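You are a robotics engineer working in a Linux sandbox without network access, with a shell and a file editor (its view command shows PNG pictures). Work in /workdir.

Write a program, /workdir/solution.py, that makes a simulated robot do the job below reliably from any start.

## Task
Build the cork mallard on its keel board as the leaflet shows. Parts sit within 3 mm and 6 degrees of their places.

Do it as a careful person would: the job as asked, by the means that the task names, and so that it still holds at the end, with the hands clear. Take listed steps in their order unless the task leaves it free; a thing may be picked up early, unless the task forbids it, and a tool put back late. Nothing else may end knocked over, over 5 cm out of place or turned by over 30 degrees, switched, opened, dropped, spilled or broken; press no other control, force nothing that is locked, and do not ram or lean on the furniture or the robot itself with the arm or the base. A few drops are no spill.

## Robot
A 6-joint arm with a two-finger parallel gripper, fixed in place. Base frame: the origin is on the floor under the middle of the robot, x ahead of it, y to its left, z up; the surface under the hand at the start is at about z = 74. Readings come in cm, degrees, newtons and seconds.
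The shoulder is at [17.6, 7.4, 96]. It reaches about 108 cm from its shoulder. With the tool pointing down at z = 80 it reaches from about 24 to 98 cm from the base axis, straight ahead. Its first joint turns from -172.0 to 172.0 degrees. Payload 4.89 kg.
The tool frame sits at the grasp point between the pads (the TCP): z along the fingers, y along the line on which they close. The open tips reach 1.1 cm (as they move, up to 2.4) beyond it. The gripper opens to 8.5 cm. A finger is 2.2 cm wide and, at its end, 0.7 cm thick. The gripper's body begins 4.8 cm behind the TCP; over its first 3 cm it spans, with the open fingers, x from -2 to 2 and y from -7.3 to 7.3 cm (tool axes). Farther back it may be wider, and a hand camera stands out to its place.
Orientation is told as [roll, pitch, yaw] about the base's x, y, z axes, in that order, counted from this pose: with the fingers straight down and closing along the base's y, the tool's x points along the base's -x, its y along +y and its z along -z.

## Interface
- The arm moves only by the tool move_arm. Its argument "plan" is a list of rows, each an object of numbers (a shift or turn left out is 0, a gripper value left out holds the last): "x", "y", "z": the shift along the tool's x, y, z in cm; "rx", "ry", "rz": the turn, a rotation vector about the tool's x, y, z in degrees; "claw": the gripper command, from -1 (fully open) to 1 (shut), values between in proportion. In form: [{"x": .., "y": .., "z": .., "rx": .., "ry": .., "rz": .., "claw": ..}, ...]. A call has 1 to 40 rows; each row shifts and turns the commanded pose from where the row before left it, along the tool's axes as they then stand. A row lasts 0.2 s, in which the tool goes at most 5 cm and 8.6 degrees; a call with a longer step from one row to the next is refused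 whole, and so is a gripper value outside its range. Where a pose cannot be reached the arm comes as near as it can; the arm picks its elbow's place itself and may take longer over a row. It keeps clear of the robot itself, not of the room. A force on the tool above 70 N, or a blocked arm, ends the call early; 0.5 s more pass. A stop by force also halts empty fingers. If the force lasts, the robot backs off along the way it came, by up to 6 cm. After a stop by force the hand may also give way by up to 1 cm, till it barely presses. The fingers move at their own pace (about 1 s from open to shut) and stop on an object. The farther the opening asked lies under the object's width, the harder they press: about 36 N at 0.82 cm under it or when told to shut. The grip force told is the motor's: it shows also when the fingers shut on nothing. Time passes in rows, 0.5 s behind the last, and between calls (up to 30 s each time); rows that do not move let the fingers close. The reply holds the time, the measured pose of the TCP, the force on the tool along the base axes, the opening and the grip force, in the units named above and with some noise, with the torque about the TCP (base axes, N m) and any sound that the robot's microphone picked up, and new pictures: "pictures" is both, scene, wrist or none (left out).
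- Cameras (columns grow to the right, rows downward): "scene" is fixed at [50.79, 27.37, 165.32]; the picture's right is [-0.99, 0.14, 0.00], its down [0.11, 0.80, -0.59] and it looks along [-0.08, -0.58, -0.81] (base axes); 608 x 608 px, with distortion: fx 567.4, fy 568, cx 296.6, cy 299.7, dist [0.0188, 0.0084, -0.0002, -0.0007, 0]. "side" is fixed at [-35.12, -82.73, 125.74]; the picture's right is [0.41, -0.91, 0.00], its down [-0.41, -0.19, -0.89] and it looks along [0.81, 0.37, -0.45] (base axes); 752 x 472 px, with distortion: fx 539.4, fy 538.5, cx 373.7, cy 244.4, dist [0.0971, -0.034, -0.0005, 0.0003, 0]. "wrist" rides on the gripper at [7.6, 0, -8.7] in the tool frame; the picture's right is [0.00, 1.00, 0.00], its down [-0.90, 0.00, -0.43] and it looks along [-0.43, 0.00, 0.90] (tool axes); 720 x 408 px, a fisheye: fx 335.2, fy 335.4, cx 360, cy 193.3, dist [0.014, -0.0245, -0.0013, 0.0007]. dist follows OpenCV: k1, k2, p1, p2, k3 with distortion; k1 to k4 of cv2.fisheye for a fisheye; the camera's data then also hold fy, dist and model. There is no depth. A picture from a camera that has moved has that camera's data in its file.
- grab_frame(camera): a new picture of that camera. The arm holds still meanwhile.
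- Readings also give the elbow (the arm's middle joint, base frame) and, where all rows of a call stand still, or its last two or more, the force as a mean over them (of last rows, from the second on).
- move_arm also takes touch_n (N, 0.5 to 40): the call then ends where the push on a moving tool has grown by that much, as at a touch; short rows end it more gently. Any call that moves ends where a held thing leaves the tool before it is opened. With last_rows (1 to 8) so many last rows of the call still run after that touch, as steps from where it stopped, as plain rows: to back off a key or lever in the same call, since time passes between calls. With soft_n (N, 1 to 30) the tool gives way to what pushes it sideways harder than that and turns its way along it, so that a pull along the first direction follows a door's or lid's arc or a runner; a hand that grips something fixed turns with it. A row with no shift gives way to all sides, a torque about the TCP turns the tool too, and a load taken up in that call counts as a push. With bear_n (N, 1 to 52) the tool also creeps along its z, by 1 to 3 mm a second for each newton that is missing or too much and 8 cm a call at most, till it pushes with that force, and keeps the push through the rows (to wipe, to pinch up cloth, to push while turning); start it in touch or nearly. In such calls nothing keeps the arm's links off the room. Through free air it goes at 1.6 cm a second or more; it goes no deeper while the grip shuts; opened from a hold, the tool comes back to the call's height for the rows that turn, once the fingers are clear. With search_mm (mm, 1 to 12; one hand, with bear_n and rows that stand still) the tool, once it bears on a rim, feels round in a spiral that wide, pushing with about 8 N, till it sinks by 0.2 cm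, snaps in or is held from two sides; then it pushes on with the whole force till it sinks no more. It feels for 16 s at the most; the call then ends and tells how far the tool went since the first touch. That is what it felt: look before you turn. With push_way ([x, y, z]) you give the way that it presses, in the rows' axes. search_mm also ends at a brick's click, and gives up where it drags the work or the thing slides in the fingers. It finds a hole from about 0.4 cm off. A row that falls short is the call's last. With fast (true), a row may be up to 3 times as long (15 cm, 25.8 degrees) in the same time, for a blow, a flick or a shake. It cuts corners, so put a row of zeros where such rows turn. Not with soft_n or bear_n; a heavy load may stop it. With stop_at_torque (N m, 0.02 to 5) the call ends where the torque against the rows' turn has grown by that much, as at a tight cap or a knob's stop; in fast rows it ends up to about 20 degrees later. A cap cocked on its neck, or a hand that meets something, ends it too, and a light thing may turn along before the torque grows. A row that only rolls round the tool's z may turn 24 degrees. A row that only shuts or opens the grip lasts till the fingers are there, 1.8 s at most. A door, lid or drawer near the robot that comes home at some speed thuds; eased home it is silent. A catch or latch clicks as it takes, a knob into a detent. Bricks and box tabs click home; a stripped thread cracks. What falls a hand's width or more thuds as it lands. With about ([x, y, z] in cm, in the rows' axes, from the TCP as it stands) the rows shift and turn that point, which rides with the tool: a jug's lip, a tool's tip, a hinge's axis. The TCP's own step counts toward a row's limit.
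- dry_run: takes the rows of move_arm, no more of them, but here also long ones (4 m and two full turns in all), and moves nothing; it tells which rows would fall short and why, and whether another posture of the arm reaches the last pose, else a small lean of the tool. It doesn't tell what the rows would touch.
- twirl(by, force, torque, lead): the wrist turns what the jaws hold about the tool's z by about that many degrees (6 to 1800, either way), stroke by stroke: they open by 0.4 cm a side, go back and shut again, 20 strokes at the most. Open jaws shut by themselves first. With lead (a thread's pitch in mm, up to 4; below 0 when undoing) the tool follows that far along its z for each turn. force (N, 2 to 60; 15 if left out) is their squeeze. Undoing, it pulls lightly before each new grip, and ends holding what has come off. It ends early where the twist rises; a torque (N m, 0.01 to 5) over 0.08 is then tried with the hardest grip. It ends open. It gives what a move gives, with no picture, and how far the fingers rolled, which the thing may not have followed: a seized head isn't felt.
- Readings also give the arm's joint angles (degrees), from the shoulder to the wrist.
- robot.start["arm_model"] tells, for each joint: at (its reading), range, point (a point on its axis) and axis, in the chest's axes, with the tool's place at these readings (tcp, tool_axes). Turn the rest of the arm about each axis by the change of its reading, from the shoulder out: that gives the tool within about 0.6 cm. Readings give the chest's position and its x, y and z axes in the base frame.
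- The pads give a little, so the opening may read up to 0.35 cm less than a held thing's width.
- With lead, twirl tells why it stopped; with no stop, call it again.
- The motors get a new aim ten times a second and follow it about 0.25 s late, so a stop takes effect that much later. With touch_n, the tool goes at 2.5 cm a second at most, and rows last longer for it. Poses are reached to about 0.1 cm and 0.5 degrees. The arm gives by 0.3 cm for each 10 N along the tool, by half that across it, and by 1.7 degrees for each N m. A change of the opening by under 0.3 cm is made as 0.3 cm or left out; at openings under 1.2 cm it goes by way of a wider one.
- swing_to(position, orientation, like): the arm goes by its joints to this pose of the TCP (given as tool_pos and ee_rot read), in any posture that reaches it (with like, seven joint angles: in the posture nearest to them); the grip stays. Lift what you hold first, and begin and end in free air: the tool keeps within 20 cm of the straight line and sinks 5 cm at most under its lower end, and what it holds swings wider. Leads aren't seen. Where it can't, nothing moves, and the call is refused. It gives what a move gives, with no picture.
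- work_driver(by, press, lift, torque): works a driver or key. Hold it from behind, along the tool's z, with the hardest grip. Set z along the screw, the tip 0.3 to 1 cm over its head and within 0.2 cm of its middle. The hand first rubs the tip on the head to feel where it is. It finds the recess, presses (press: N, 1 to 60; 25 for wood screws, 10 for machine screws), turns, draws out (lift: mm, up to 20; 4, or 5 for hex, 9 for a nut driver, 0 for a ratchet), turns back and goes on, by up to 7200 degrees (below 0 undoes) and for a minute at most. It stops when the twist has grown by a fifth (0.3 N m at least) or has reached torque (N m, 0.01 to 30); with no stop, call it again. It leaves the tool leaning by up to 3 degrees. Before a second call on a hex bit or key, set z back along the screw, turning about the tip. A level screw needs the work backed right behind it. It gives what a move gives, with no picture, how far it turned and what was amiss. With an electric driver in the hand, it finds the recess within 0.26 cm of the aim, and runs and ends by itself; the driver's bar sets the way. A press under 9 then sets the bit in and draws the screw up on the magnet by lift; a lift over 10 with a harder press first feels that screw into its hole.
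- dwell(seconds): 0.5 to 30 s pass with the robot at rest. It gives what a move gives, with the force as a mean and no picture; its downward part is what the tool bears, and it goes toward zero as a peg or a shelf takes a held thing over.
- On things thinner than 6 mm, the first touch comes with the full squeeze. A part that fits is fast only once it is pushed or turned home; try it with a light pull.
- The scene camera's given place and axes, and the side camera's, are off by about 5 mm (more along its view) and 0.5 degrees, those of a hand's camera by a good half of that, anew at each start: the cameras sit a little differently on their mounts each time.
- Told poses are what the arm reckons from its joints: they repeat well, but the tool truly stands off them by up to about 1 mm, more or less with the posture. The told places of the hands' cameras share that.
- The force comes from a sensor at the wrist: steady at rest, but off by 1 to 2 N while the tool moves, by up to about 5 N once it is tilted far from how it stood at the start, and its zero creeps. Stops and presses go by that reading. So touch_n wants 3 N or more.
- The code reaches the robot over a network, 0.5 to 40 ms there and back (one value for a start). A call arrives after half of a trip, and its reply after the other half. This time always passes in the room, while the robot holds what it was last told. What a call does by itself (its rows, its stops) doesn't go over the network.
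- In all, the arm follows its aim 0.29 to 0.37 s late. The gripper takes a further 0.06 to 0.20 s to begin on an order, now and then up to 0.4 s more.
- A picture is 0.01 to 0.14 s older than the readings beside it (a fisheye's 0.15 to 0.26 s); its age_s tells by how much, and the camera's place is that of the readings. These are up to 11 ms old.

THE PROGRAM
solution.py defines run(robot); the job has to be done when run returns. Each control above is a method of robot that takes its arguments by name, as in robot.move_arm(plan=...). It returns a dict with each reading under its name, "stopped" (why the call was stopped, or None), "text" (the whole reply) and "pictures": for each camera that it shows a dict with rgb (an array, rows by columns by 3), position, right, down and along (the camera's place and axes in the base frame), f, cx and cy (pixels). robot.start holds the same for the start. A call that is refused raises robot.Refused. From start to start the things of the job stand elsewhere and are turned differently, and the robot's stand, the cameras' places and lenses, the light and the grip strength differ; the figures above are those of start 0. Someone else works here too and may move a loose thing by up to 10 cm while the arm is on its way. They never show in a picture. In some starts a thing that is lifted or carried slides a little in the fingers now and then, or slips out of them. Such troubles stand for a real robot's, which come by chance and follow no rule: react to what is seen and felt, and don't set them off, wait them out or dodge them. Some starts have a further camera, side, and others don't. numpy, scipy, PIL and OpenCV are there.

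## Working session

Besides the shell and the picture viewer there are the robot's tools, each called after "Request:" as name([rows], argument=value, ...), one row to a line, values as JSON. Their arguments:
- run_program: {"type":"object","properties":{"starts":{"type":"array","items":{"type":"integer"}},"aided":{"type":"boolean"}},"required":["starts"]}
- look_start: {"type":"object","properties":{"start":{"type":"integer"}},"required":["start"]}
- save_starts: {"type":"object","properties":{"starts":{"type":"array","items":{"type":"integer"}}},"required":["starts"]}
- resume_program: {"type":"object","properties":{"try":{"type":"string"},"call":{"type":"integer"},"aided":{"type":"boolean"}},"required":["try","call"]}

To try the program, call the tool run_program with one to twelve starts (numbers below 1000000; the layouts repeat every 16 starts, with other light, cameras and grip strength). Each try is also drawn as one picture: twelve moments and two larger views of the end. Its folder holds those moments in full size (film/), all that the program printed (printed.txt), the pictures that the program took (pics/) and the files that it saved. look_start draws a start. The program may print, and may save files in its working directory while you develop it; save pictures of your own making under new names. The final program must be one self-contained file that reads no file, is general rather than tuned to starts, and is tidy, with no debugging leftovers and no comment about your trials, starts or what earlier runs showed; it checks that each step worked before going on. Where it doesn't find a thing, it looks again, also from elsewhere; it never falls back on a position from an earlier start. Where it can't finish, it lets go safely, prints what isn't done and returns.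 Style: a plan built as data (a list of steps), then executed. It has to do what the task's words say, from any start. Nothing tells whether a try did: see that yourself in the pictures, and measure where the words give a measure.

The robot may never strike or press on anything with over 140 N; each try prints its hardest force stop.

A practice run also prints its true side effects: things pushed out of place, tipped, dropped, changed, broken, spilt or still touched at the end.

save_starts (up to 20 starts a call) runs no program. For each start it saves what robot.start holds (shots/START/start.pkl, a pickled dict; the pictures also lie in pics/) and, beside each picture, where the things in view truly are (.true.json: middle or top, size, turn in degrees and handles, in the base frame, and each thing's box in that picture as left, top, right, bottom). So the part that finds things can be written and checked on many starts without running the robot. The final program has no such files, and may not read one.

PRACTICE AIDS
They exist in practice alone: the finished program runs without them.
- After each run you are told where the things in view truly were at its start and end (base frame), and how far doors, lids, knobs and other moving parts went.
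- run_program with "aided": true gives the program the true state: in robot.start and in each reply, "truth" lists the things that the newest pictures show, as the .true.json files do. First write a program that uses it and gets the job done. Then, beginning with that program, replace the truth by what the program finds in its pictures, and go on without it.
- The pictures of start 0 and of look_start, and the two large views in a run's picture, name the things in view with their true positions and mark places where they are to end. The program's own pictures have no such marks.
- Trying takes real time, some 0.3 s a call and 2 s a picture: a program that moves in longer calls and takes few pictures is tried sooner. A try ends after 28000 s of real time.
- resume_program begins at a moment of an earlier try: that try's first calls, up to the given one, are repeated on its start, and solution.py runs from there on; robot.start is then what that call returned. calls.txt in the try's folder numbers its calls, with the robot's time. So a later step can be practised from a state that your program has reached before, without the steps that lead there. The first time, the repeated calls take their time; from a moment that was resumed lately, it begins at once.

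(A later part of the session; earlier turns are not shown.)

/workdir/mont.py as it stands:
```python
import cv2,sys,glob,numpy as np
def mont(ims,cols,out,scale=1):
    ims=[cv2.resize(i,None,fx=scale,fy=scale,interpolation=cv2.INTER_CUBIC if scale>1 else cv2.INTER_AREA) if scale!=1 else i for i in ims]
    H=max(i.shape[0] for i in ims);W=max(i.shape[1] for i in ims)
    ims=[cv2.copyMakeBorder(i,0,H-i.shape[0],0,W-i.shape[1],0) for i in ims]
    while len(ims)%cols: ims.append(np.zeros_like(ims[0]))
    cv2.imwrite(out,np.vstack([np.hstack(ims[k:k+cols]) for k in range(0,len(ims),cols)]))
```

```bash
cd /workdir && sed -e "s/\[\"joints allow[^\"]*\"/[/" runs/006_start0/printed.txt | cut -c1-170
```

```text
81.70016749326278 13.401160999999998 10.000072000000003 24.205720000000007 (28.773630262355923, np.float64(-57.56282071378173), np.float64(-57.562696393681904))
    20 {} 4.7 [50.99, -46.56, 90.25] [-0.1, -0.3, -134.9] F [-0.4, 1.0, -0.5] w 8.5 0.0 None []
    2 {'pictures': 'wrist'} 5.7 [50.99, -46.56, 90.26] [-0.1, -0.2, -134.9] F [-0.4, 0.9, -0.8] w 8.5 0.1 None []
    14 {} 9.1 [53.11, -44.41, 91.24] [-0.3, 0.0, -44.9] F [-0.3, 0.5, -0.8] w 8.5 0.0 None []
    2 {'pictures': 'wrist'} 10.1 [53.11, -44.42, 91.24] [-0.3, 0.0, -44.9] F [-0.3, 0.5, -0.5] w 8.5 0.0 None []
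    25 {} 15.8 [53.14, -44.43, 91.27] [-0.1, 0.0, 135.1] F [-0.1, 0.9, -0.2] w 8.5 0.1 None []
    2 {'pictures': 'wrist'} 16.8 [53.14, -44.43, 91.27] [-0.1, 0.0, 135.2] F [-0.1, 1.0, -0.2] w 8.5 0.0 None []
    36 {} 24.6 [55.24, -42.27, 90.23] [0.0, 0.1, 45.0] F [-0.3, 0.6, -0.7] w 8.5 0.0 None []
    2 {'pictures': 'wrist'} 25.7 [55.24, -42.27, 90.24] [0.0, 0.1, 45.0] F [-0.5, 1.0, -1.0] w 8.5 0.0 None []
keel [ 53.21 -44.5   78.94] [  -0.    -0.  -134.9] 0.946567602241582 [-0.04  0.1   0.13 -0.02  0.19 -0.08]
    4 {} 27.3 [53.3, -44.41, 91.34] [-0.1, 0.0, 45.0] F [0.1, 0.3, -1.1] w 0.0 20.2 None []
    3 {} 28.5 [53.28, -44.4, 83.31] [-0.1, 0.0, 45.0] F [0.2, 0.6, 0.4] w 0.0 27.2 None []
    19 {'touch_n': 4} 32.3 [53.31, -44.41, 80.65] [-0.1, 0.0, 45.0] F [0.9, 0.7, 0.0] w 0.0 26.8 stopped in row 16: the force on the tool changed by as much as was asked;
    2 {} 33.3 [54.65, -43.08, 84.32] [-0.2, 0.1, 45.0] F [0.1, 0.6, 0.5] w 0.0 27.5 None []
    2 {'pictures': 'wrist'} 34.3 [54.63, -43.1, 84.3] [-0.1, 0.0, 44.9] F [0.1, 0.5, 0.1] w 0.0 27.9 None []
keel [ 53.21 -44.49  78.25] [  -0.   -0. -135.] 0.9409498326482366 [-0.08 -0.15  0.74  0.09  0.27  0.05]
== ballast weight
    26 {} 40.4 [62.86, -28.4, 82.58] [-0.2, 0.1, -104.7] F [0.2, 0.6, -0.8] w 8.5 0.0 None []
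    2 {'pictures': 'wrist'} 41.4 [62.86, -28.4, 82.59] [-0.2, 0.1, -104.7] F [0.0, 0.6, -0.5] w 8.5 0.1 None []
table [0.09 0.04 0.  ] [0. 0. 0.] 0.9073711676300852
    4 {} 42.9 [62.86, -28.5, 80.07] [-0.2, 0.1, -105.2] F [-0.1, 0.4, -0.5] w 5.42 0.0 None []
    8 {'touch_n': 6} 45.1 [62.85, -28.49, 76.51] [-0.2, 0.1, -105.2] F [0.3, 0.8, -0.4] w 5.42 0.0 None []
    1 {} 46.5 [62.84, -28.48, 76.53] [-0.2, 0.1, -105.2] F [-0.3, 0.7, -0.2] w 3.25 35.6 None []
    2 {} 47.5 [62.84, -28.48, 76.53] [-0.2, 0.1, -105.2] F [-0.1, 0.6, 0.0] w 3.25 35.8 None []
    2 {'pictures': 'wrist'} 48.6 [62.85, -28.48, 76.53] [-0.2, 0.1, -105.2] F [-0.3, 0.7, 0.1] w 3.25 36.1 None []
 gripped [-0.03 -0.1   0.07] [ 0.3  0.1 -0.5] 0.8861254751130313
    2 {} 49.6 [62.85, -28.48, 80.6] [-0.2, 0.1, -105.2] F [0.9, 0.8, -0.4] w 0.0 3.3 stopped in row 2: the held thing left the tool; the commanded pose is now the measure
    2 {'pictures': 'wrist'} 50.6 [62.85, -28.48, 80.6] [-0.2, 0.1, -105.2] F [0.8, 0.7, -0.5] w 0.0 28.5 None []
 lifted [-0.01 -0.    0.  ] [0.  0.6 0. ] 0.0860627057833415
    14 {} 54.1 [51.53, -46.2, 83.46] [-0.6, -0.8, -134.7] F [-0.1, 0.5, -0.9] w 0.0 28.9 None []
    2 {'pictures': 'wrist'} 55.1 [51.54, -46.2, 83.44] [-0.6, -0.8, -134.7] F [0.1, 0.6, -0.8] w 0.0 28.8 None []
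 hover [-0.12 -0.04  0.  ] [ 0.1  1.2 -0.1] 0.14278168797135232
    2 {} 56.1 [51.56, -46.31, 82.85] [-0.7, -1.6, -134.7] F [0.1, 0.2, -0.3] w 0.0 28.8 None []
err [-0.04  0.04  2.14] [-0.1  0.3 -0.1]
    12 {'touch_n': 8} 57.5 [51.58, -46.32, 82.48] [-0.7, -1.6, -134.7] F [0.7, -0.7, 0.4] w 0.0 28.2 stopped in row 4: the force on the tool changed by as much as was ask
end [-0.05  0.06  1.77] [-0.1  0.3 -0.1]
    2 {'pictures': 'wrist'} 58.5 [51.57, -46.31, 82.49] [-0.7, -1.6, -134.7] F [0.4, -0.1, 0.6] w 0.0 28.7 None []
 seated [ 0.04  0.   -0.  ] [ 0.  -0.6  0. ] 0.14294885515027705
end [-0.01  0.05  1.78] [-0.  -0.3 -0.1]
    3 {} 60.0 [51.58, -46.31, 82.49] [-0.7, -1.6, -134.7] F [0.5, -0.2, -0.5] w 1.01 0.1 None []
    3 {} 61.2 [51.56, -46.2, 88.48] [-0.8, -2.0, -134.7] F [-0.3, 0.7, -1.0] w 1.01 0.0 None []
    1 {} 63.2 [51.57, -46.2, 88.48] [-0.8, -2.0, -134.7] F [0.0, 0.7, -1.1] w 8.47 0.0 None []
    2 {'pictures': 'wrist'} 64.2 [51.57, -46.2, 88.48] [-0.8, -2.0, -134.7] F [-0.2, 0.4, -1.0] w 8.47 0.0 None []
done [ 0.02 -0.02  0.02] [-0. -0.  0.] 0.10868101102454962
== ballast weight
    24 {} 69.7 [37.06, -39.07, 82.52] [-0.2, 0.2, 10.2] F [-0.4, -0.3, 0.0] w 8.47 0.1 None []
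    2 {'pictures': 'wrist'} 70.7 [37.07, -39.06, 82.53] [-0.2, 0.2, 10.2] F [-0.2, 0.0, 0.3] w 8.47 0.1 None []
table [-0.05 -0.1   0.  ] [ 0.  0. -0.] 0.8709266476582398
    4 {} 72.1 [37.04, -39.19, 80.09] [-0.2, 0.2, 10.2] F [0.0, 0.0, -0.4] w 5.49 0.1 None []
    8 {'touch_n': 6} 74.4 [37.07, -39.21, 76.57] [-0.2, 0.2, 10.2] F [0.9, -0.4, -0.3] w 5.49 0.0 None []
    1 {} 75.8 [37.07, -39.21, 76.58] [-0.2, 0.2, 10.2] F [0.6, -0.5, -0.3] w 3.25 36.1 None []
    2 {} 76.8 [37.07, -39.21, 76.58] [-0.2, 0.2, 10.2] F [0.7, -0.1, -0.2] w 3.25 35.7 None []
    2 {'pictures': 'wrist'} 77.8 [37.07, -39.21, 76.58] [-0.2, 0.2, 10.2] F [0.7, -0.3, -0.1] w 3.25 35.0 None []
 gripped [ 0.   -0.01  0.05] [-0.2 -0.2 -0.1] 0.8136915735474031
    2 {} 78.8 [37.06, -39.19, 80.57] [-0.2, 0.2, 10.2] F [0.0, 0.4, -1.9] w 3.25 35.4 None []
    2 {'pictures': 'wrist'} 79.9 [37.06, -39.19, 80.55] [-0.2, 0.2, 10.2] F [0.0, 0.2, -1.7] w 3.25 36.2 None []
 lifted [-0.01 -0.03  0.03] [-0.2  0.3  0. ] 0.8632450807132629
    27 {} 85.9 [55.07, -42.61, 83.5] [0.1, -0.1, -134.4] F [-0.2, 0.4, -1.5] w 3.25 35.7 None []
    2 {'pictures': 'wrist'} 86.9 [55.07, -42.61, 83.46] [0.1, -0.1, -134.4] F [-0.5, 0.3, -1.4] w 3.25 36.1 None []
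 hover [ 0.03 -0.   -0.02] [-0.2 -0.1 -0.4] 0.7346058704117034
    2 {} 88.0 [55.06, -42.61, 82.89] [0.1, -0.1, -134.4] F [-0.7, 0.5, -1.8] w 3.25 35.9 None []
err [-0.02 -0.05  2.12] [-0.2 -0.3 -0. ]
    12 {'touch_n': 8} 90.6 [55.08, -42.64, 80.82] [0.4, 0.2, -134.4] F [-0.3, 0.7, -0.6] w 3.25 35.9 stopped in row 11: the force on the tool changed by as much as was as
end [-0.02  0.    0.05] [ 0.1 -0.  -0. ]
    2 {'pictures': 'wrist'} 91.6 [55.08, -42.64, 80.82] [0.4, 0.2, -134.4] F [-0.1, 0.7, -0.3] w 3.25 35.5 None []
 seated [-0.04  0.02 -0.04] [ 0.   0.3 -0.1] 0.6679640948955845
end [-0.06  0.02  0.02] [ 0.1  0.3 -0.1]
    3 {} 93.3 [55.08, -42.64, 80.83] [0.4, 0.2, -134.4] F [-0.5, 0.6, -0.5] w 4.27 0.0 None []
    3 {} 94.5 [55.04, -42.61, 86.85] [0.4, 0.2, -134.4] F [0.0, 1.2, -0.4] w 4.27 0.0 None []
    1 {} 96.1 [55.04, -42.61, 86.84] [0.4, 0.2, -134.4] F [-0.3, 1.3, -0.3] w 8.5 0.1 None []
    2 {'pictures': 'wrist'} 97.1 [55.04, -42.61, 86.84] [0.4, 0.2, -134.4] F [0.0, 1.4, -0.2] w 8.5 0.0 None []
done [-0.04  0.03  0.02] [ 0.3 -0.   0.1] 0.8215068775720282
== tan cork ring
    15 {} 100.8 [20.76, -60.29, 82.72] [0.2, 0.1, -134.8] F [0.7, 0.5, 0.1] w 8.5 0.0 None []
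    2 {'pictures': 'wrist'} 101.8 [20.77, -60.29, 82.74] [0.2, 0.1, -134.8] F [0.4, 0.6, 0.2] w 8.5 0.0 None []
table [-0.02  0.01  0.  ] [0.  0.  0.2] 0.9605567951378723
    4 {} 103.2 [20.78, -60.29, 80.22] [0.2, 0.0, -134.8] F [0.8, 0.5, -1.1] w 4.48 0.1 None []
    8 {'touch_n': 6} 105.5 [20.77, -60.29, 76.69] [0.2, 0.0, -134.8] F [0.1, 0.9, 0.3] w 4.48 0.2 None []
    1 {} 106.7 [20.76, -60.28, 76.71] [0.0, 0.0, -134.7] F [-0.8, 0.8, 0.7] w 2.69 36.3 None []
    2 {} 107.7 [20.76, -60.29, 76.72] [0.0, 0.0, -134.8] F [-0.4, 0.7, 0.6] w 2.69 35.6 None []
    2 {'pictures': 'wrist'} 108.7 [20.76, -60.29, 76.72] [0.0, 0.0, -134.8] F [-0.5, 0.8, 0.7] w 2.69 35.9 None []
 gripped [0.02 0.07 0.03] [ 0.4  0.1 -0.2] 0.9715869896246669
    2 {} 109.8 [20.79, -60.23, 80.79] [0.3, 0.0, -134.8] F [0.4, 0.1, -1.5] w 2.69 36.0 None []
    2 {'pictures': 'wrist'} 110.8 [20.79, -60.23, 80.77] [0.3, 0.0, -134.8] F [0.5, 0.0, -1.4] w 2.69 36.1 None []
 lifted [-0.03  0.01 -0.04] [ 0.9 -0.  -0.3] 0.9633353329560738
    16 {} 114.7 [56.14, -47.32, 90.42] [-1.1, -0.2, -134.6] F [0.5, 0.3, -1.5] w 2.69 35.4 None []
    2 {'pictures': 'wrist'} 115.7 [56.13, -47.32, 90.43] [-1.1, -0.3, -134.6] F [0.9, 0.3, -1.6] w 2.69 35.7 None []
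 hover [ 0.01  0.03 -0.04] [0.1 0.  0. ] 0.8891242669668346
    2 {} 116.7 [56.13, -47.36, 89.88] [-1.1, -0.3, -134.5] F [0.3, 0.2, -0.5] w 2.69 36.4 None []
err [-0.01 -0.04  8.94] [ 0.3 -0.2  0.1]
    40 {'touch_n': 8} 125.3 [56.24, -47.5, 80.88] [-1.4, -0.1, -134.5] F [-1.5, 1.3, 6.8] w 2.69 36.0 None []
end [ 0.01  0.12 -0.03] [-0.  -0.   0.1]
    2 {'pictures': 'wrist'} 126.4 [56.24, -47.5, 80.88] [-1.4, -0.1, -134.5] F [-1.4, 1.7, 6.7] w 2.69 35.6 None []
 seated [-0.01 -0.02  0.  ] [ 0.2  0.1 -0.1] 0.8880297833757678
end [-0.    0.1  -0.03] [ 0.2  0.1 -0. ]
    3 {} 128.9 [56.23, -47.49, 80.88] [-1.4, -0.1, -134.5] F [-0.3, -0.1, -0.3] w 3.67 0.0 None []
    3 {} 130.1 [56.24, -47.48, 86.51] [-1.4, -0.1, -134.5] F [0.3, 0.0, -0.1] w 3.67 0.0 None []
    1 {} 131.5 [56.24, -47.49, 86.5] [-1.4, -0.1, -134.5] F [0.1, 0.0, -0.2] w 8.47 0.1 None []
    2 {'pictures': 'wrist'} 132.5 [56.24, -47.49, 86.5] [-1.4, -0.1, -134.5] F [0.2, 0.3, -0.1] w 8.47 0.1 None []
done [-0.03  0.1  -0.04] [0.2 0.1 0. ] 0.9120016786965687
== dark cork ring
    14 {} 136.0 [83.06, -28.8, 82.81] [0.0, -0.2, -133.2] F [0.2, 0.4, -0.4] w 8.47 0.1 None []
    2 {'pictures': 'wrist'} 137.0 [83.05, -28.81, 82.84] [0.0, -0.2, -133.2] F [0.1, 0.4, -0.3] w 8.47 0.1 None []
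table [-0.1   0.08  0.  ] [ 0.   0.  -0.1] 0.9164605159226819
    4 {} 138.5 [83.13, -28.81, 80.27] [-0.1, -0.2, -133.2] F [0.2, 0.5, -0.6] w 4.44 0.1 None []
    9 {'touch_n': 6} 140.9 [83.14, -28.85, 76.74] [-0.1, -0.2, -133.2] F [0.3, 0.6, 0.0] w 4.44 0.0 None []
    1 {} 142.1 [83.16, -28.83, 76.66] [-0.1, -0.2, -133.2] F [0.2, 0.1, -0.3] w 2.8 36.1 None []
    2 {} 143.1 [83.17, -28.83, 76.66] [0.0, -0.2, -133.2] F [0.2, -0.1, -0.6] w 2.8 35.7 None []
    2 {'pictures': 'wrist'} 144.1 [83.17, -28.83, 76.66] [0.0, -0.2, -133.2] F [0.2, 0.0, -0.4] w 2.8 35.9 None []
 gripped [0.03 0.12 0.01] [ 0.4  0.3 -0.2] 0.9376477605882808
    2 {} 145.2 [83.14, -28.82, 80.71] [0.0, -0.2, -133.2] F [-0.1, 0.3, -1.6] w 2.8 35.5 None []
    2 {'pictures': 'wrist'} 146.2 [83.15, -28.83, 80.7] [0.0, -0.2, -133.2] F [-0.1, 0.4, -1.9] w 2.8 35.8 None []
 lifted [-0.03  0.    0.  ] [-0. -0. -0.] 0.9325869831953602
    15 {} 149.8 [56.25, -47.47, 90.48] [-0.3, -0.7, -134.7] F [0.0, 0.4, -1.1] w 2.76 35.8 None []
    2 {'pictures': 'wrist'} 150.9 [56.26, -47.47, 90.51] [-0.3, -0.7, -134.7] F [0.0, 0.2, -1.0] w 2.76 35.2 None []
 hover [ 0.01  0.04 -0.05] [-1.5  0.  -0.1] 0.7964584483044213
    2 {} 151.9 [56.16, -47.36, 90.08] [1.0, -0.6, -134.7] F [-0.2, 0.2, -1.2] w 2.76 35.6 None []
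err [0.04 0.02 7.27] [-0.2 -0.1  0.1]
    33 {'touch_n': 8} 159.2 [56.23, -47.5, 82.79] [1.0, -0.5, -134.7] F [-1.0, 1.5, 0.1] w 2.76 36.1 stopped in row 33: the force on the tool changed by as much as was as
end [ 0.08  0.17 -0.02] [-0.2 -0.   0.1]
    2 {'pictures': 'wrist'} 160.2 [56.23, -47.5, 82.79] [1.0, -0.5, -134.7] F [-1.0, 1.6, 0.0] w 2.76 35.6 None []
 seated [ 0.02 -0.01 -0.  ] [-0.3  0.3 -0.2] 0.7194412656975169
end [ 0.1   0.16 -0.02] [-0.4  0.2 -0.1]
    3 {} 161.8 [56.23, -47.5, 82.79] [1.0, -0.5, -134.7] F [0.3, 0.4, -0.2] w 3.74 0.0 None []
    3 {} 163.1 [56.2, -47.51, 88.76] [1.0, -0.5, -134.7] F [0.5, 0.5, -0.9] w 3.74 0.1 None []
    1 {} 164.9 [56.24, -47.55, 88.77] [1.0, -0.5, -134.7] F [0.3, 0.0, -0.9] w 8.5 0.1 None []
    2 {'pictures': 'wrist'} 165.9 [56.24, -47.55, 88.77] [1.0, -0.5, -134.7] F [0.2, -0.3, -0.9] w 8.5 0.1 None []
done [ 0.06  0.12 -0.07] [ 0.1  0.1 -0. ] 0.6849844112028
== notched cork ring
    15 {} 169.5 [31.51, -75.87, 82.69] [0.0, -0.1, 154.2] F [0.6, 0.1, 0.0] w 8.5 0.1 None []
    2 {'pictures': 'wrist'} 170.6 [31.52, -75.87, 82.71] [0.0, -0.1, 154.2] F [0.8, 0.0, -0.1] w 8.5 0.0 None []
table [-0.1  0.1  0. ] [ 0.   0.  -0.4] 0.8936661067381225
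    4 {} 172.6 [31.51, -75.96, 80.21] [-0.1, -0.2, 153.8] F [-0.1, 0.6, -0.3] w 4.2 0.1 None []
    8 {'touch_n': 6} 174.8 [31.52, -76.03, 76.66] [-0.2, -0.2, 153.8] F [0.6, 1.0, -0.3] w 4.2 0.1 None []
    1 {} 176.3 [31.52, -76.02, 76.67] [-0.2, -0.2, 153.8] F [0.1, 1.3, -0.6] w 2.52 35.5 None []
    2 {} 177.3 [31.53, -76.03, 76.67] [-0.1, -0.2, 153.8] F [0.4, 0.9, 0.0] w 2.52 35.9 None []
    2 {'pictures': 'wrist'} 178.3 [31.53, -76.03, 76.67] [-0.1, -0.2, 153.8] F [0.6, 0.8, 0.0] w 2.52 35.7 None []
 gripped [0.03 0.11 0.03] [ 0.3  0.1 -0.1] 0.8873714575386162
    2 {} 179.6 [31.53, -76.03, 80.7] [-0.2, -0.2, 153.8] F [0.4, 0.4, -0.6] w 0.0 14.0 stopped in row 2: the held thing left the tool; the commanded pose is now the measu
    2 {'pictures': 'wrist'} 180.6 [31.53, -76.03, 80.69] [-0.2, -0.2, 153.8] F [0.4, 0.2, -0.7] w 0.0 29.3 None []
 lifted [-0.06  0.1  -0.01] [0.4 1.  0.2] 0.14971033686587343
    16 {} 184.5 [56.1, -47.22, 90.33] [-1.0, -1.4, -134.8] F [-0.1, -0.4, -0.7] w 0.0 28.7 None []
    2 {'pictures': 'wrist'} 185.5 [56.09, -47.24, 90.36] [-1.0, -1.4, -134.8] F [-0.1, 0.1, -0.8] w 0.0 28.8 None []
 hover [ 0.01 -0.06 -0.06] [ 0.7 -1.2 -0.2] 0.0959577751442547
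    2 {} 186.6 [56.16, -47.4, 89.87] [-1.5, 0.0, -134.3] F [0.2, 0.0, 0.5] w 0.0 29.0 None []
err [0.03 0.07 5.45] [0.  0.  0.3]
    25 {'touch_n': 8} 192.2 [56.17, -47.47, 84.12] [-1.3, 0.0, -134.3] F [0.8, 1.2, 7.6] w 0.0 25.8 None []
end [ 0.07  0.13 -0.31] [0.2 0.  0.3]
    2 {'pictures': 'wrist'} 193.2 [56.17, -47.47, 84.12] [-1.3, 0.0, -134.3] F [0.2, 1.2, 7.3] w 0.0 26.0 None []
 seated [ 0.07  0.08 -0.04] [ 0.5  0.7 -0. ] 0.19126038638911833
end [ 0.14  0.21 -0.35] [0.7 0.8 0.3]
    3 {} 195.3 [56.17, -47.49, 84.2] [-1.5, 0.0, -134.3] F [-0.6, 0.8, 3.2] w 1.01 0.0 None []
    3 {} 196.5 [56.15, -47.44, 89.8] [-1.5, 0.0, -134.3] F [0.6, 0.1, -0.5] w 1.01 0.0 None []
    1 {} 198.3 [56.15, -47.44, 89.79] [-1.5, 0.0, -134.3] F [0.5, 0.1, -0.5] w 8.5 0.0 None []
    2 {'pictures': 'wrist'} 199.4 [56.16, -47.44, 89.79] [-1.5, 0.0, -134.3] F [0.5, 0.1, -0.7] w 8.5 0.0 None []
done [-0.12  0.14 -0.05] [-0.5 -0.1  0.2] 0.23834759705671077
== tail board
    13 {} 202.6 [45.26, -30.95, 82.46] [0.1, 0.1, 173.1] F [0.7, 0.2, 0.1] w 8.5 0.1 None []
    2 {'pictures': 'wrist'} 203.7 [45.26, -30.96, 82.47] [0.1, 0.1, 173.1] F [0.6, 0.5, -0.4] w 8.5 0.0 None []
table [-0.01 -0.    0.  ] [0.  0.  0.2] 0.9079601402226924
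    4 {} 205.1 [45.27, -31.0, 79.94] [0.1, 0.1, 173.1] F [0.2, 0.4, 0.1] w 5.6 0.0 None []
    9 {'touch_n': 6} 207.5 [45.3, -30.98, 76.48] [0.1, 0.1, 173.1] F [0.7, 0.9, 0.4] w 5.6 0.2 None []
    1 {} 209.5 [45.3, -30.98, 76.49] [0.1, 0.1, 173.1] F [0.3, 0.8, 0.5] w 3.6 34.7 None []
    2 {} 210.6 [45.3, -30.98, 76.49] [0.1, 0.1, 173.1] F [0.4, 0.8, 0.3] w 3.6 34.9 None []
    2 {'pictures': 'wrist'} 211.6 [45.3, -30.98, 76.49] [0.1, 0.1, 173.1] F [0.6, 0.7, 0.3] w 3.6 34.7 None []
 gripped [-0.02 -0.06  0.06] [ 0.  -0.4  0.5] 0.9129565992912868
    2 {} 212.6 [45.32, -31.01, 80.43] [0.1, 0.1, 173.1] F [0.3, 0.8, -1.0] w 3.6 35.1 None []
    2 {'pictures': 'wrist'} 213.6 [45.32, -31.0, 80.4] [0.1, 0.1, 173.1] F [0.4, 0.6, -0.8] w 3.6 35.7 None []
 lifted [-0.01  0.04 -0.01] [-0.2  0.  -0. ] 0.9474103797014719
    37 {} 221.7 [62.26, -35.51, 87.76] [-0.3, -0.2, 44.4] F [0.5, 0.7, -0.1] w 3.6 34.9 None []
    2 {'pictures': 'wrist'} 222.7 [62.27, -35.52, 87.79] [-0.3, -0.2, 44.4] F [0.3, 0.6, -0.1] w 3.6 34.9 None []
 hover [ 0.01 -0.03 -0.39] [ 0.   4.3 -0.5] 0.9331657090844708
    2 {} 223.8 [62.42, -35.33, 87.21] [-0.2, 4.1, 44.9] F [0.9, -0.1, -0.2] w 3.6 35.0 None []
err [0.01 0.06 2.17] [ 0.  -0.1  0.1]
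    13 {'touch_n': 8} 227.0 [62.41, -35.34, 84.42] [-0.2, 4.1, 44.9] F [1.1, 0.0, -0.1] w 3.6 35.0 None []
end [ 0.02  0.06 -0.62] [ 0.  -0.1  0.1]
    2 {'pictures': 'wrist'} 228.0 [62.41, -35.34, 84.43] [-0.2, 4.1, 44.9] F [0.9, -0.2, 0.0] w 3.6 35.1 None []
 seated [-0.01 -0.03 -0.01] [-0.2  0.  -0. ] 0.8604561853356332
end [ 0.01  0.03 -0.62] [-0.2 -0.1  0. ]
    3 {} 229.7 [62.41, -35.35, 84.43] [-0.2, 4.1, 44.9] F [0.8, -0.4, 0.1] w 4.58 0.0 None []
    3 {} 230.9 [62.41, -35.36, 90.41] [-0.2, 4.0, 44.9] F [0.7, 0.0, -0.4] w 4.58 0.0 None []
    1 {} 232.3 [62.42, -35.36, 90.43] [-0.2, 4.1, 44.9] F [0.6, 0.0, -0.2] w 8.47 0.1 None []
    2 {'pictures': 'wrist'} 233.3 [62.42, -35.36, 90.43] [-0.2, 4.0, 44.9] F [0.6, -0.2, -0.1] w 8.47 0.1 None []
done [-0.03  0.07 -0.71] [ 0.  -0.8  0. ] 0.8891288108759169
== cork back
    12 {} 236.4 [64.41, -12.64, 84.66] [-0.1, 0.0, 53.0] F [0.9, 0.8, -0.3] w 8.47 0.1 None []
    2 {'pictures': 'wrist'} 237.4 [64.4, -12.64, 84.67] [-0.1, 0.0, 53.0] F [0.9, 1.1, -0.3] w 8.47 0.2 None []
table [-0.1   0.13  0.  ] [ 0.   0.  -0.6] 0.9125910730182663
    4 {} 238.8 [64.58, -12.67, 82.19] [0.1, 0.0, 52.6] F [0.5, 0.5, 0.2] w 3.81 0.0 None []
    8 {'touch_n': 6} 241.1 [64.6, -12.68, 78.7] [0.1, 0.0, 52.6] F [-0.1, 0.8, -0.1] w 3.81 0.0 None []
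    1 {} 242.5 [64.61, -12.68, 78.71] [0.1, 0.0, 52.6] F [-0.2, 0.8, 0.2] w 2.48 35.4 None []
    2 {} 243.5 [64.6, -12.68, 78.71] [0.1, 0.0, 52.6] F [0.1, 0.7, -0.1] w 2.48 35.6 None []
    2 {'pictures': 'wrist'} 244.5 [64.6, -12.68, 78.71] [0.1, 0.0, 52.6] F [0.1, 0.7, -0.3] w 2.48 35.0 None []
 gripped [-0.01  0.11  0.05] [ 0.2  0.7 -0.3] 0.970828047242547
    2 {} 245.6 [64.57, -12.68, 82.72] [0.1, 0.0, 52.6] F [0.4, 0.9, -1.4] w 2.48 35.6 None []
    2 {'pictures': 'wrist'} 246.6 [64.57, -12.68, 82.7] [0.1, 0.0, 52.6] F [0.4, 0.7, -1.5] w 2.48 35.2 None []
 lifted [ 0.01  0.01 -0.02] [ 0. -0.  0.] 0.9705925575547495
    15 {} 250.2 [53.68, -44.12, 92.47] [0.3, 0.6, 45.6] F [-0.1, 0.5, -0.9] w 2.48 36.3 None []
    2 {'pictures': 'wrist'} 251.2 [53.69, -44.11, 92.47] [0.3, 0.6, 45.6] F [0.2, 0.3, -0.8] w 2.48 35.7 None []
 hover [-0.24 -0.04 -0.15] [-0.3  2.   0.4] 0.9638788655156804
    2 {} 252.3 [53.57, -44.18, 91.99] [0.3, 2.6, 45.0] F [1.0, -0.3, -0.8] w 2.48 35.5 None []
err [-0.01  0.01  3.63] [-0.2  0.   0. ]
    18 {'touch_n': 8} 256.5 [53.54, -44.27, 87.89] [0.3, 2.5, 45.0] F [-2.3, -1.5, 2.6] w 2.48 35.5 None []
end [ 0.07  0.05 -0.47] [-0.2  0.1  0. ]
    2 {'pictures': 'wrist'} 257.5 [53.55, -44.27, 87.89] [0.3, 2.5, 45.0] F [-2.4, -1.5, 2.4] w 2.48 36.3 None []
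 seated [-0.25  0.06 -0.03] [-2.1  0.9 -0.5] 0.6148158498063413
end [-0.19  0.12 -0.5 ] [-2.3  1.  -0.5]
    3 {} 259.4 [53.54, -44.27, 87.89] [0.3, 2.5, 45.0] F [-0.1, 0.2, 0.1] w 3.46 0.1 None []
    3 {} 260.6 [53.57, -44.16, 93.76] [0.3, 2.5, 45.0] F [1.0, 1.1, -0.3] w 3.46 0.0 None []
    1 {} 262.6 [53.57, -44.16, 93.76] [0.3, 2.5, 45.0] F [0.8, 1.0, -0.1] w 8.47 0.0 None []
    2 {'pictures': 'wrist'} 263.6 [53.57, -44.16, 93.76] [0.3, 2.5, 45.0] F [1.0, 0.8, -0.5] w 8.47 0.1 None []
done [0.67 0.15 0.44] [-0.8 -0.4  0. ] 0.7503835432141119
== neck collar
    9 {} 266.1 [71.04, -42.53, 82.44] [0.0, 0.0, 29.0] F [0.8, -0.2, 0.1] w 8.47 0.1 None []
    2 {'pictures': 'wrist'} 267.1 [71.03, -42.53, 82.46] [0.0, 0.0, 29.0] F [0.8, 0.0, -0.2] w 8.47 0.1 None []
table [-0.   -0.04  0.  ] [ 0.   0.  -0.7] 0.909473892999215
    4 {} 268.6 [71.03, -42.55, 79.98] [0.0, 0.0, 28.5] F [0.3, -0.2, 0.0] w 5.88 0.0 None []
    8 {'touch_n': 6} 270.8 [71.04, -42.58, 76.42] [0.0, 0.0, 28.5] F [0.6, 0.8, -0.6] w 5.88 0.1 None []
    1 {} 272.2 [71.05, -42.58, 76.44] [0.0, 0.0, 28.5] F [0.4, 0.7, -0.5] w 3.88 35.4 None []
    2 {} 273.2 [71.05, -42.58, 76.44] [0.0, 0.0, 28.5] F [0.8, 0.5, -0.1] w 3.88 36.1 None []
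    2 {'pictures': 'wrist'} 274.2 [71.05, -42.57, 76.44] [0.0, 0.0, 28.5] F [0.6, 0.4, -0.2] w 3.88 36.3 None []
 gripped [-0.   -0.07  0.02] [-0.1 -0.3  0.4] 0.9582491160466774
    2 {} 275.3 [71.06, -42.57, 80.47] [0.0, 0.0, 28.5] F [0.2, 1.0, -0.4] w 3.88 36.0 None []
    2 {'pictures': 'wrist'} 276.3 [71.06, -42.58, 80.45] [0.0, 0.0, 28.5] F [0.6, 0.5, -0.8] w 3.88 35.8 None []
 lifted [-0.    0.01  0.03] [-0.   0.1  0.1] 0.9205051812320943
    27 {} 277.9 [69.99, -42.94, 96.99] [0.1, -0.1, 21.2] F [1.0, 1.1, 0.0] w 0.0 27.5 stopped in row 5: the held thing left the tool; the commanded pose is now the measur
    2 {'pictures': 'wrist'} 278.9 [69.99, -42.94, 96.99] [0.1, 0.0, 21.3] F [0.9, 1.1, -0.6] w 0.0 28.9 None []
 hover [0.06 0.01 0.  ] [-0.   0.1 -0. ] 0.016870519708274957
    21 {} 283.8 [47.55, -50.11, 89.56] [0.0, 0.0, -135.4] F [0.4, 0.1, -0.9] w 0.0 29.6 None []
err [ 0.02 -0.02  2.71] [-0.2 -0.1 -0. ]
    15 {'touch_n': 8} 285.2 [47.55, -50.08, 89.27] [-0.1, 0.0, -135.3] F [0.7, 0.4, 0.6] w 0.0 28.5 stopped in row 4: the force on the tool changed by as much as was aske
end [-0.   -0.04  2.42] [-0.3 -0.1  0.1]
    2 {'pictures': 'wrist'} 286.2 [47.55, -50.09, 89.27] [-0.1, 0.0, -135.3] F [0.6, 0.5, 0.3] w 0.0 28.9 None []
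 seated [-0.01 -0.01  0.  ] [ 0.  -0.1 -0. ] 0.035066409009843875
end [-0.   -0.04  2.42] [-0.2 -0.2  0.1]
    3 {} 287.6 [47.55, -50.09, 89.26] [-0.1, 0.0, -135.3] F [0.7, 0.6, 0.2] w 1.01 0.0 None []
    3 {} 288.9 [47.58, -50.09, 95.23] [0.0, 0.0, -135.3] F [0.6, -0.2, -0.2] w 1.01 0.1 None []
    1 {} 290.7 [47.5, -50.09, 95.25] [0.0, 0.0, -135.3] F [0.1, 0.5, -0.4] w 8.5 0.1 None []
    2 {'pictures': 'wrist'} 291.7 [47.5, -50.09, 95.25] [0.0, 0.0, -135.3] F [0.1, 0.5, -0.7] w 8.5 0.1 None []
done [-0.16 -0.08 -0.08] [ 0.  -0.1 -0.1] 0.14125863966695426
== mallard head
    10 {} 294.4 [68.68, -50.63, 84.9] [0.3, -0.1, -126.2] F [0.1, 0.5, -0.4] w 8.5 0.0 None []
    2 {'pictures': 'wrist'} 295.4 [68.68, -50.63, 84.93] [0.3, -0.1, -126.2] F [0.0, 0.5, -0.5] w 8.5 0.1 None []
table [-0.02 -0.15  0.  ] [0.  0.  0.3] 0.7893687399685817
    4 {} 296.8 [68.8, -50.73, 82.4] [0.4, -0.1, -125.7] F [0.5, 1.1, 0.3] w 6.05 0.0 None []
    9 {'touch_n': 6} 299.2 [68.79, -50.7, 78.88] [0.4, -0.1, -125.7] F [0.2, 0.3, -0.1] w 6.05 0.1 None []
    1 {} 300.7 [68.79, -50.7, 78.9] [0.4, -0.1, -125.7] F [0.3, 0.4, 0.5] w 3.85 35.3 None []
    2 {} 301.7 [68.78, -50.7, 78.9] [0.4, -0.1, -125.7] F [0.2, 0.1, 0.3] w 3.85 35.5 None []
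    2 {'pictures': 'wrist'} 302.7 [68.79, -50.7, 78.9] [0.4, -0.1, -125.7] F [0.0, 0.2, 0.5] w 3.85 36.4 None []
 gripped [-0.03 -0.04  0.04] [ 0.3 -0.1 -0.9] 0.6256087672495745
    2 {} 303.8 [68.82, -50.7, 82.91] [0.3, -0.1, -125.7] F [1.1, 0.4, -0.9] w 3.85 35.4 None []
    2 {'pictures': 'wrist'} 304.8 [68.82, -50.71, 82.88] [0.4, -0.1, -125.7] F [0.8, 0.3, -1.0] w 3.85 35.8 None []
 lifted [ 0.09 -0.07  0.04] [-0.2 -0.8  1. ] 0.6966212145425082
    27 {} 306.5 [66.78, -50.75, 96.98] [0.3, 0.2, -110.6] F [0.9, 0.4, -0.2] w 0.0 21.5 stopped in row 6: the held thing left the tool; the commanded pose is now the meas
    2 {'pictures': 'wrist'} 307.5 [66.79, -50.76, 97.02] [0.3, 0.2, -110.7] F [0.9, 0.2, -0.3] w 0.0 28.8 None []
 hover [ 0.02  0.03 -0.  ] [-0.5  0.1 -0. ] 0.11583020390806714
    21 {} 312.4 [46.9, -50.84, 92.05] [-0.1, -1.0, 45.1] F [0.7, 0.2, -0.4] w 0.0 28.9 None []
err [-0.02  0.02  1.9 ] [0.1 0.1 0.2]
    11 {'touch_n': 8} 315.2 [46.92, -50.85, 89.65] [-0.1, -0.9, 45.0] F [0.3, 0.3, -0.3] w 0.0 28.7 None []
end [-0.02  0.04 -0.51] [0.1 0.  0.1]
    2 {'pictures': 'wrist'} 316.2 [46.92, -50.85, 89.65] [-0.1, -0.9, 45.0] F [0.0, 0.2, -0.1] w 0.0 28.8 None []
 seated [-0.02 -0.05  0.  ] [1.1 0.7 0.9] 0.2791494415944506
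end [-0.04 -0.01 -0.5 ] [1.2 0.8 1. ]
    3 {} 317.9 [46.92, -50.85, 89.66] [-0.1, -0.9, 45.0] F [0.2, 0.0, -0.2] w 1.01 0.0 None []
    3 {} 319.1 [46.88, -50.81, 95.6] [-0.1, -0.9, 45.0] F [0.9, 0.1, -0.5] w 1.01 0.1 None []
    1 {} 320.9 [46.88, -50.81, 95.59] [0.0, -0.9, 45.0] F [1.3, 0.4, -0.3] w 8.5 0.1 None []
    2 {'pictures': 'wrist'} 321.9 [46.88, -50.81, 95.59] [0.0, -0.9, 45.0] F [0.9, 0.2, -0.3] w 8.5 0.1 None []
done [ 0.14 -0.02 -0.28] [ 0.   0.1 -2.4] 0.2878505856702218
    2 {} 323.0 [46.21, -51.61, 94.3] [0.1, -0.1, 45.0] F [0.3, 0.5, -0.1] w 8.5 0.0 None []
    2 {'pictures': 'wrist'} 324.0 [46.21, -51.6, 94.31] [0.0, -0.1, 45.0] F [0.2, 0.7, 0.0] w 8.5 0.0 None []
done [-0.12  0.04  0.17] [-0.1  0.4 -0.8] 0.27456176112995256
== bill
    9 {} 326.5 [55.64, -62.85, 82.76] [0.1, -0.3, 40.3] F [0.4, 0.6, -0.1] w 8.5 0.1 None []
    2 {'pictures': 'wrist'} 327.5 [55.64, -62.86, 82.78] [0.0, -0.3, 40.3] F [0.5, 0.9, -0.3] w 8.5 0.0 None []
table [0.1  0.04 0.  ] [0.  0.  0.5] 0.9159170554500012
    4 {} 328.9 [55.62, -62.94, 80.26] [-0.1, 0.0, 40.4] F [0.8, 0.0, -0.5] w 3.74 0.0 None []
    9 {'touch_n': 6} 331.3 [55.63, -62.93, 76.74] [-0.1, 0.0, 40.4] F [0.3, 0.3, -0.4] w 3.71 0.2 None []
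    1 {} 332.8 [55.63, -62.93, 76.75] [-0.1, 0.0, 40.4] F [0.0, 0.3, -0.2] w 2.06 35.7 None []
    2 {} 333.8 [55.63, -62.93, 76.75] [-0.1, 0.0, 40.4] F [0.5, 0.6, -0.4] w 2.06 35.7 None []
    2 {'pictures': 'wrist'} 334.8 [55.63, -62.93, 76.75] [-0.1, 0.0, 40.4] F [0.2, 0.5, -0.4] w 2.06 35.3 None []
 gripped [-0.03 -0.01  0.01] [0.  0.2 0.1] 0.7541211571042001
    2 {} 335.8 [55.57, -62.99, 80.73] [-0.1, 0.0, 40.4] F [0.7, 0.7, -1.3] w 2.06 35.9 None []
    2 {'pictures': 'wrist'} 336.8 [55.58, -62.99, 80.71] [-0.1, 0.0, 40.4] F [0.6, 0.6, -1.3] w 2.06 35.8 None []
 lifted [-0.02  0.02  0.  ] [ 0.  -0.   0.2] 0.7612399401920694
    11 {} 339.7 [42.35, -55.39, 90.64] [0.1, 0.2, 44.6] F [0.5, 0.1, 0.2] w 2.06 35.9 None []
    2 {'pictures': 'wrist'} 340.7 [42.35, -55.39, 90.67] [0.1, 0.2, 44.6] F [0.3, -0.2, 0.2] w 2.06 35.7 None []
 hover [ 0.03 -0.01  0.01] [ 0.  -0.5  0.1] 0.7381440700602234
    2 {} 341.7 [42.75, -54.91, 90.68] [0.1, -0.5, 44.6] F [0.7, 0.2, -0.2] w 2.06 35.7 None []
err [ 1.82 -0.03  0.05] [-0.1  0.2  0.1]
    12 {'touch_n': 8} 344.8 [44.57, -53.16, 90.72] [0.1, -0.5, 44.6] F [0.1, 0.3, -0.2] w 2.06 35.7 None []
end [-0.7   0.01  0.09] [-0.1  0.2  0.1]
    2 {'pictures': 'wrist'} 345.8 [44.56, -53.17, 90.72] [0.1, -0.5, 44.6] F [0.2, 0.2, -0.3] w 2.06 35.9 None []
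 seated [ 0.02  0.   -0.  ] [ 0.1 -0.1 -0.1] 0.7577662091089
end [-0.67  0.02  0.09] [ 0.   0.1 -0. ]
    3 {} 347.4 [44.56, -53.17, 90.72] [0.1, -0.5, 44.6] F [0.2, 0.2, -0.2] w 3.04 0.0 None [, 'heard: thud']
    3 {} 348.6 [44.57, -53.17, 96.68] [0.1, -0.5, 44.6] F [0.6, 0.6, -1.0] w 3.08 0.0 None []
    1 {} 350.2 [44.57, -53.17, 96.68] [0.1, -0.5, 44.6] F [0.9, 0.7, -0.8] w 8.5 0.1 None []
    2 {'pictures': 'wrist'} 351.3 [44.57, -53.17, 96.68] [0.1, -0.5, 44.6] F [0.9, 0.6, -0.8] w 8.5 0.1 None []
done [-0.05  0.02 -0.05] [-0.  -0.  -0.1] 0.11095658745160084
    3 {} 352.5 [44.57, -53.16, 104.69] [0.1, -0.5, 44.6] F [0.1, 0.0, 0.0] w 8.5 0.1 None []
```

View /workdir/runs/006_start0/film.png

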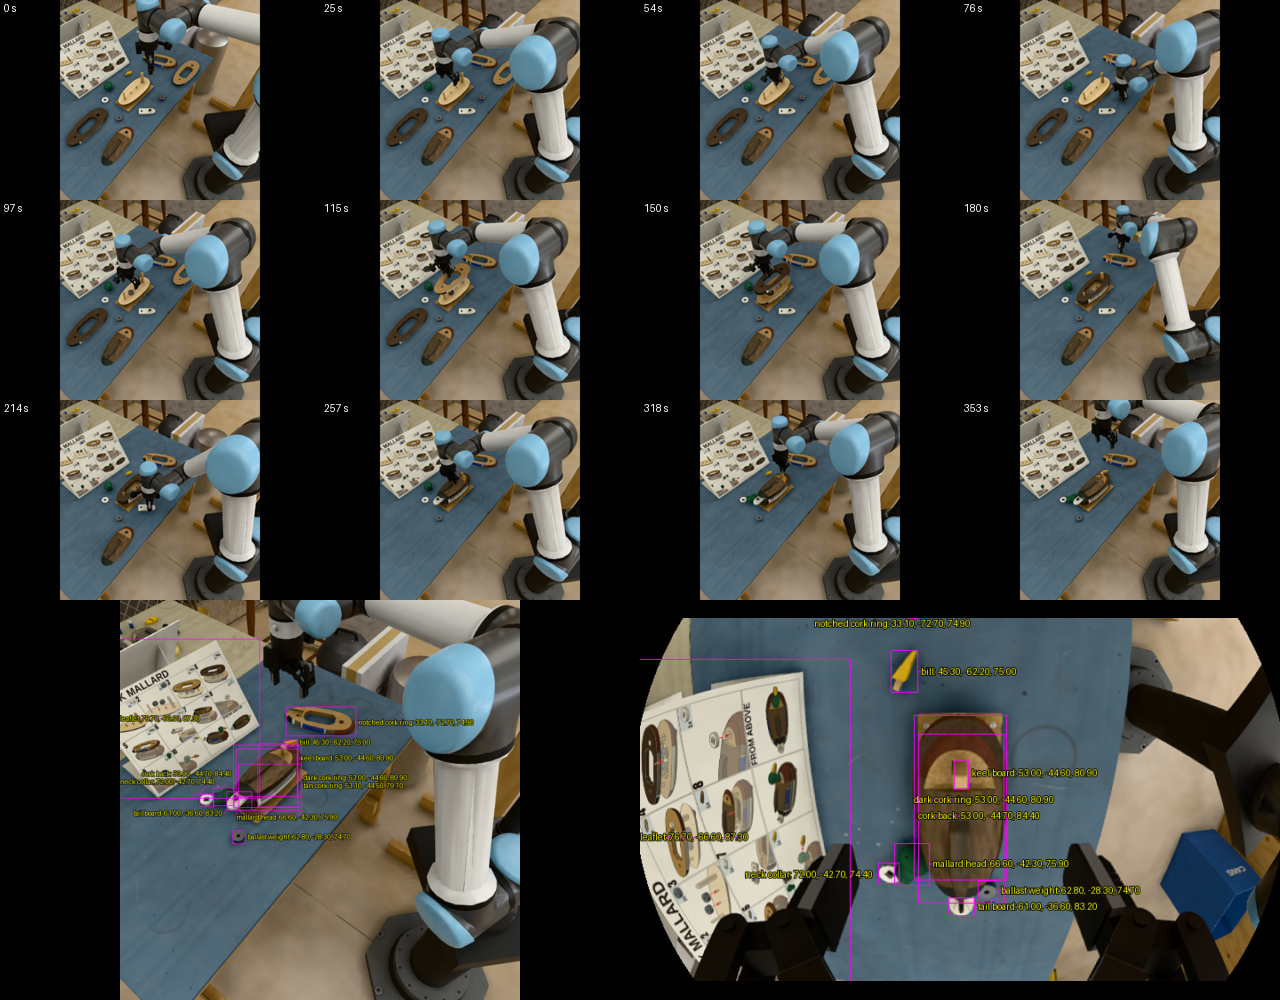

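```bash
cd /workdir && ls runs/006_start0 | head -80 | tr '\n' ' '; head -c 900 runs/006_start0/calls.txt; python -c "
from mont import *
ims=[cv2.imread(f'runs/006_start0/o{i:03d}.jpg')[:,200:1240] for i in (13,15,17,21,27,32,33,38,44,50,56,62)]
mont(ims,3,'v/a.png',0.62)"
```

```text
calls.txt film film.png o001.jpg o002.jpg o003.jpg o004.jpg o005.jpg o006.jpg o007.jpg o008.jpg o009.jpg o010.jpg o011.jpg o012.jpg o013.jpg o014.jpg o015.jpg o016.jpg o017.jpg o018.jpg o019.jpg o020.jpg o021.jpg o022.jpg o023.jpg o024.jpg o025.jpg o026.jpg o027.jpg o028.jpg o029.jpg o030.jpg o031.jpg o032.jpg o033.jpg o034.jpg o035.jpg o036.jpg o037.jpg o038.jpg o039.jpg o040.jpg o041.jpg o042.jpg o043.jpg o044.jpg o045.jpg o046.jpg o047.jpg o048.jpg o049.jpg o050.jpg o051.jpg o052.jpg o053.jpg o054.jpg o055.jpg o056.jpg o057.jpg o058.jpg o059.jpg o060.jpg o061.jpg o062.jpg o063.jpg o064.jpg o065.jpg o066.jpg pics printed.txt solution.py 1 4.7 s move_arm
2 5.7 s move_arm
3 9.1 s move_arm
4 10.1 s move_arm
5 15.8 s move_arm
6 16.8 s move_arm
7 24.6 s move_arm
8 25.7 s move_arm
9 27.3 s move_arm
10 28.5 s move_arm
11 32.3 s move_arm
12 33.3 s move_arm
13 34.3 s move_arm
14 40.4 s move_arm
15 41.4 s move_arm
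16 42.9 s move_arm
17 45.1 s move_arm
18 46.5 s move_arm
19 47.5 s move_arm
20 48.6 s move_arm
21 49.6 s move_arm
22 50.6 s move_arm
23 54.1 s move_arm
24 55.1 s move_arm
25 56.1 s move_arm
26 57.5 s move_arm
27 58.5 s move_arm
28 60.0 s move_arm
29 61.2 s move_arm
30 63.2 s move_arm
31 64.2 s move_arm
32 69.7 s move_arm
33 70.7 s move_arm
34 72.1 s move_arm
35 74.4 s move_arm
36 75.8 s move_arm
37 76.8 s move_arm
38 77.8 s move_arm
39 78.8 s move_arm
40 79.9 s move_arm
41 85.9 s move_arm
42 86.9 s move_arm
43 88.0 s move_arm
44 90.6 s move_arm
45 91.6 s move_arm
46 93.3 s move_arm
47 94.5 s move_arm
48 96.1 s move_arm
```

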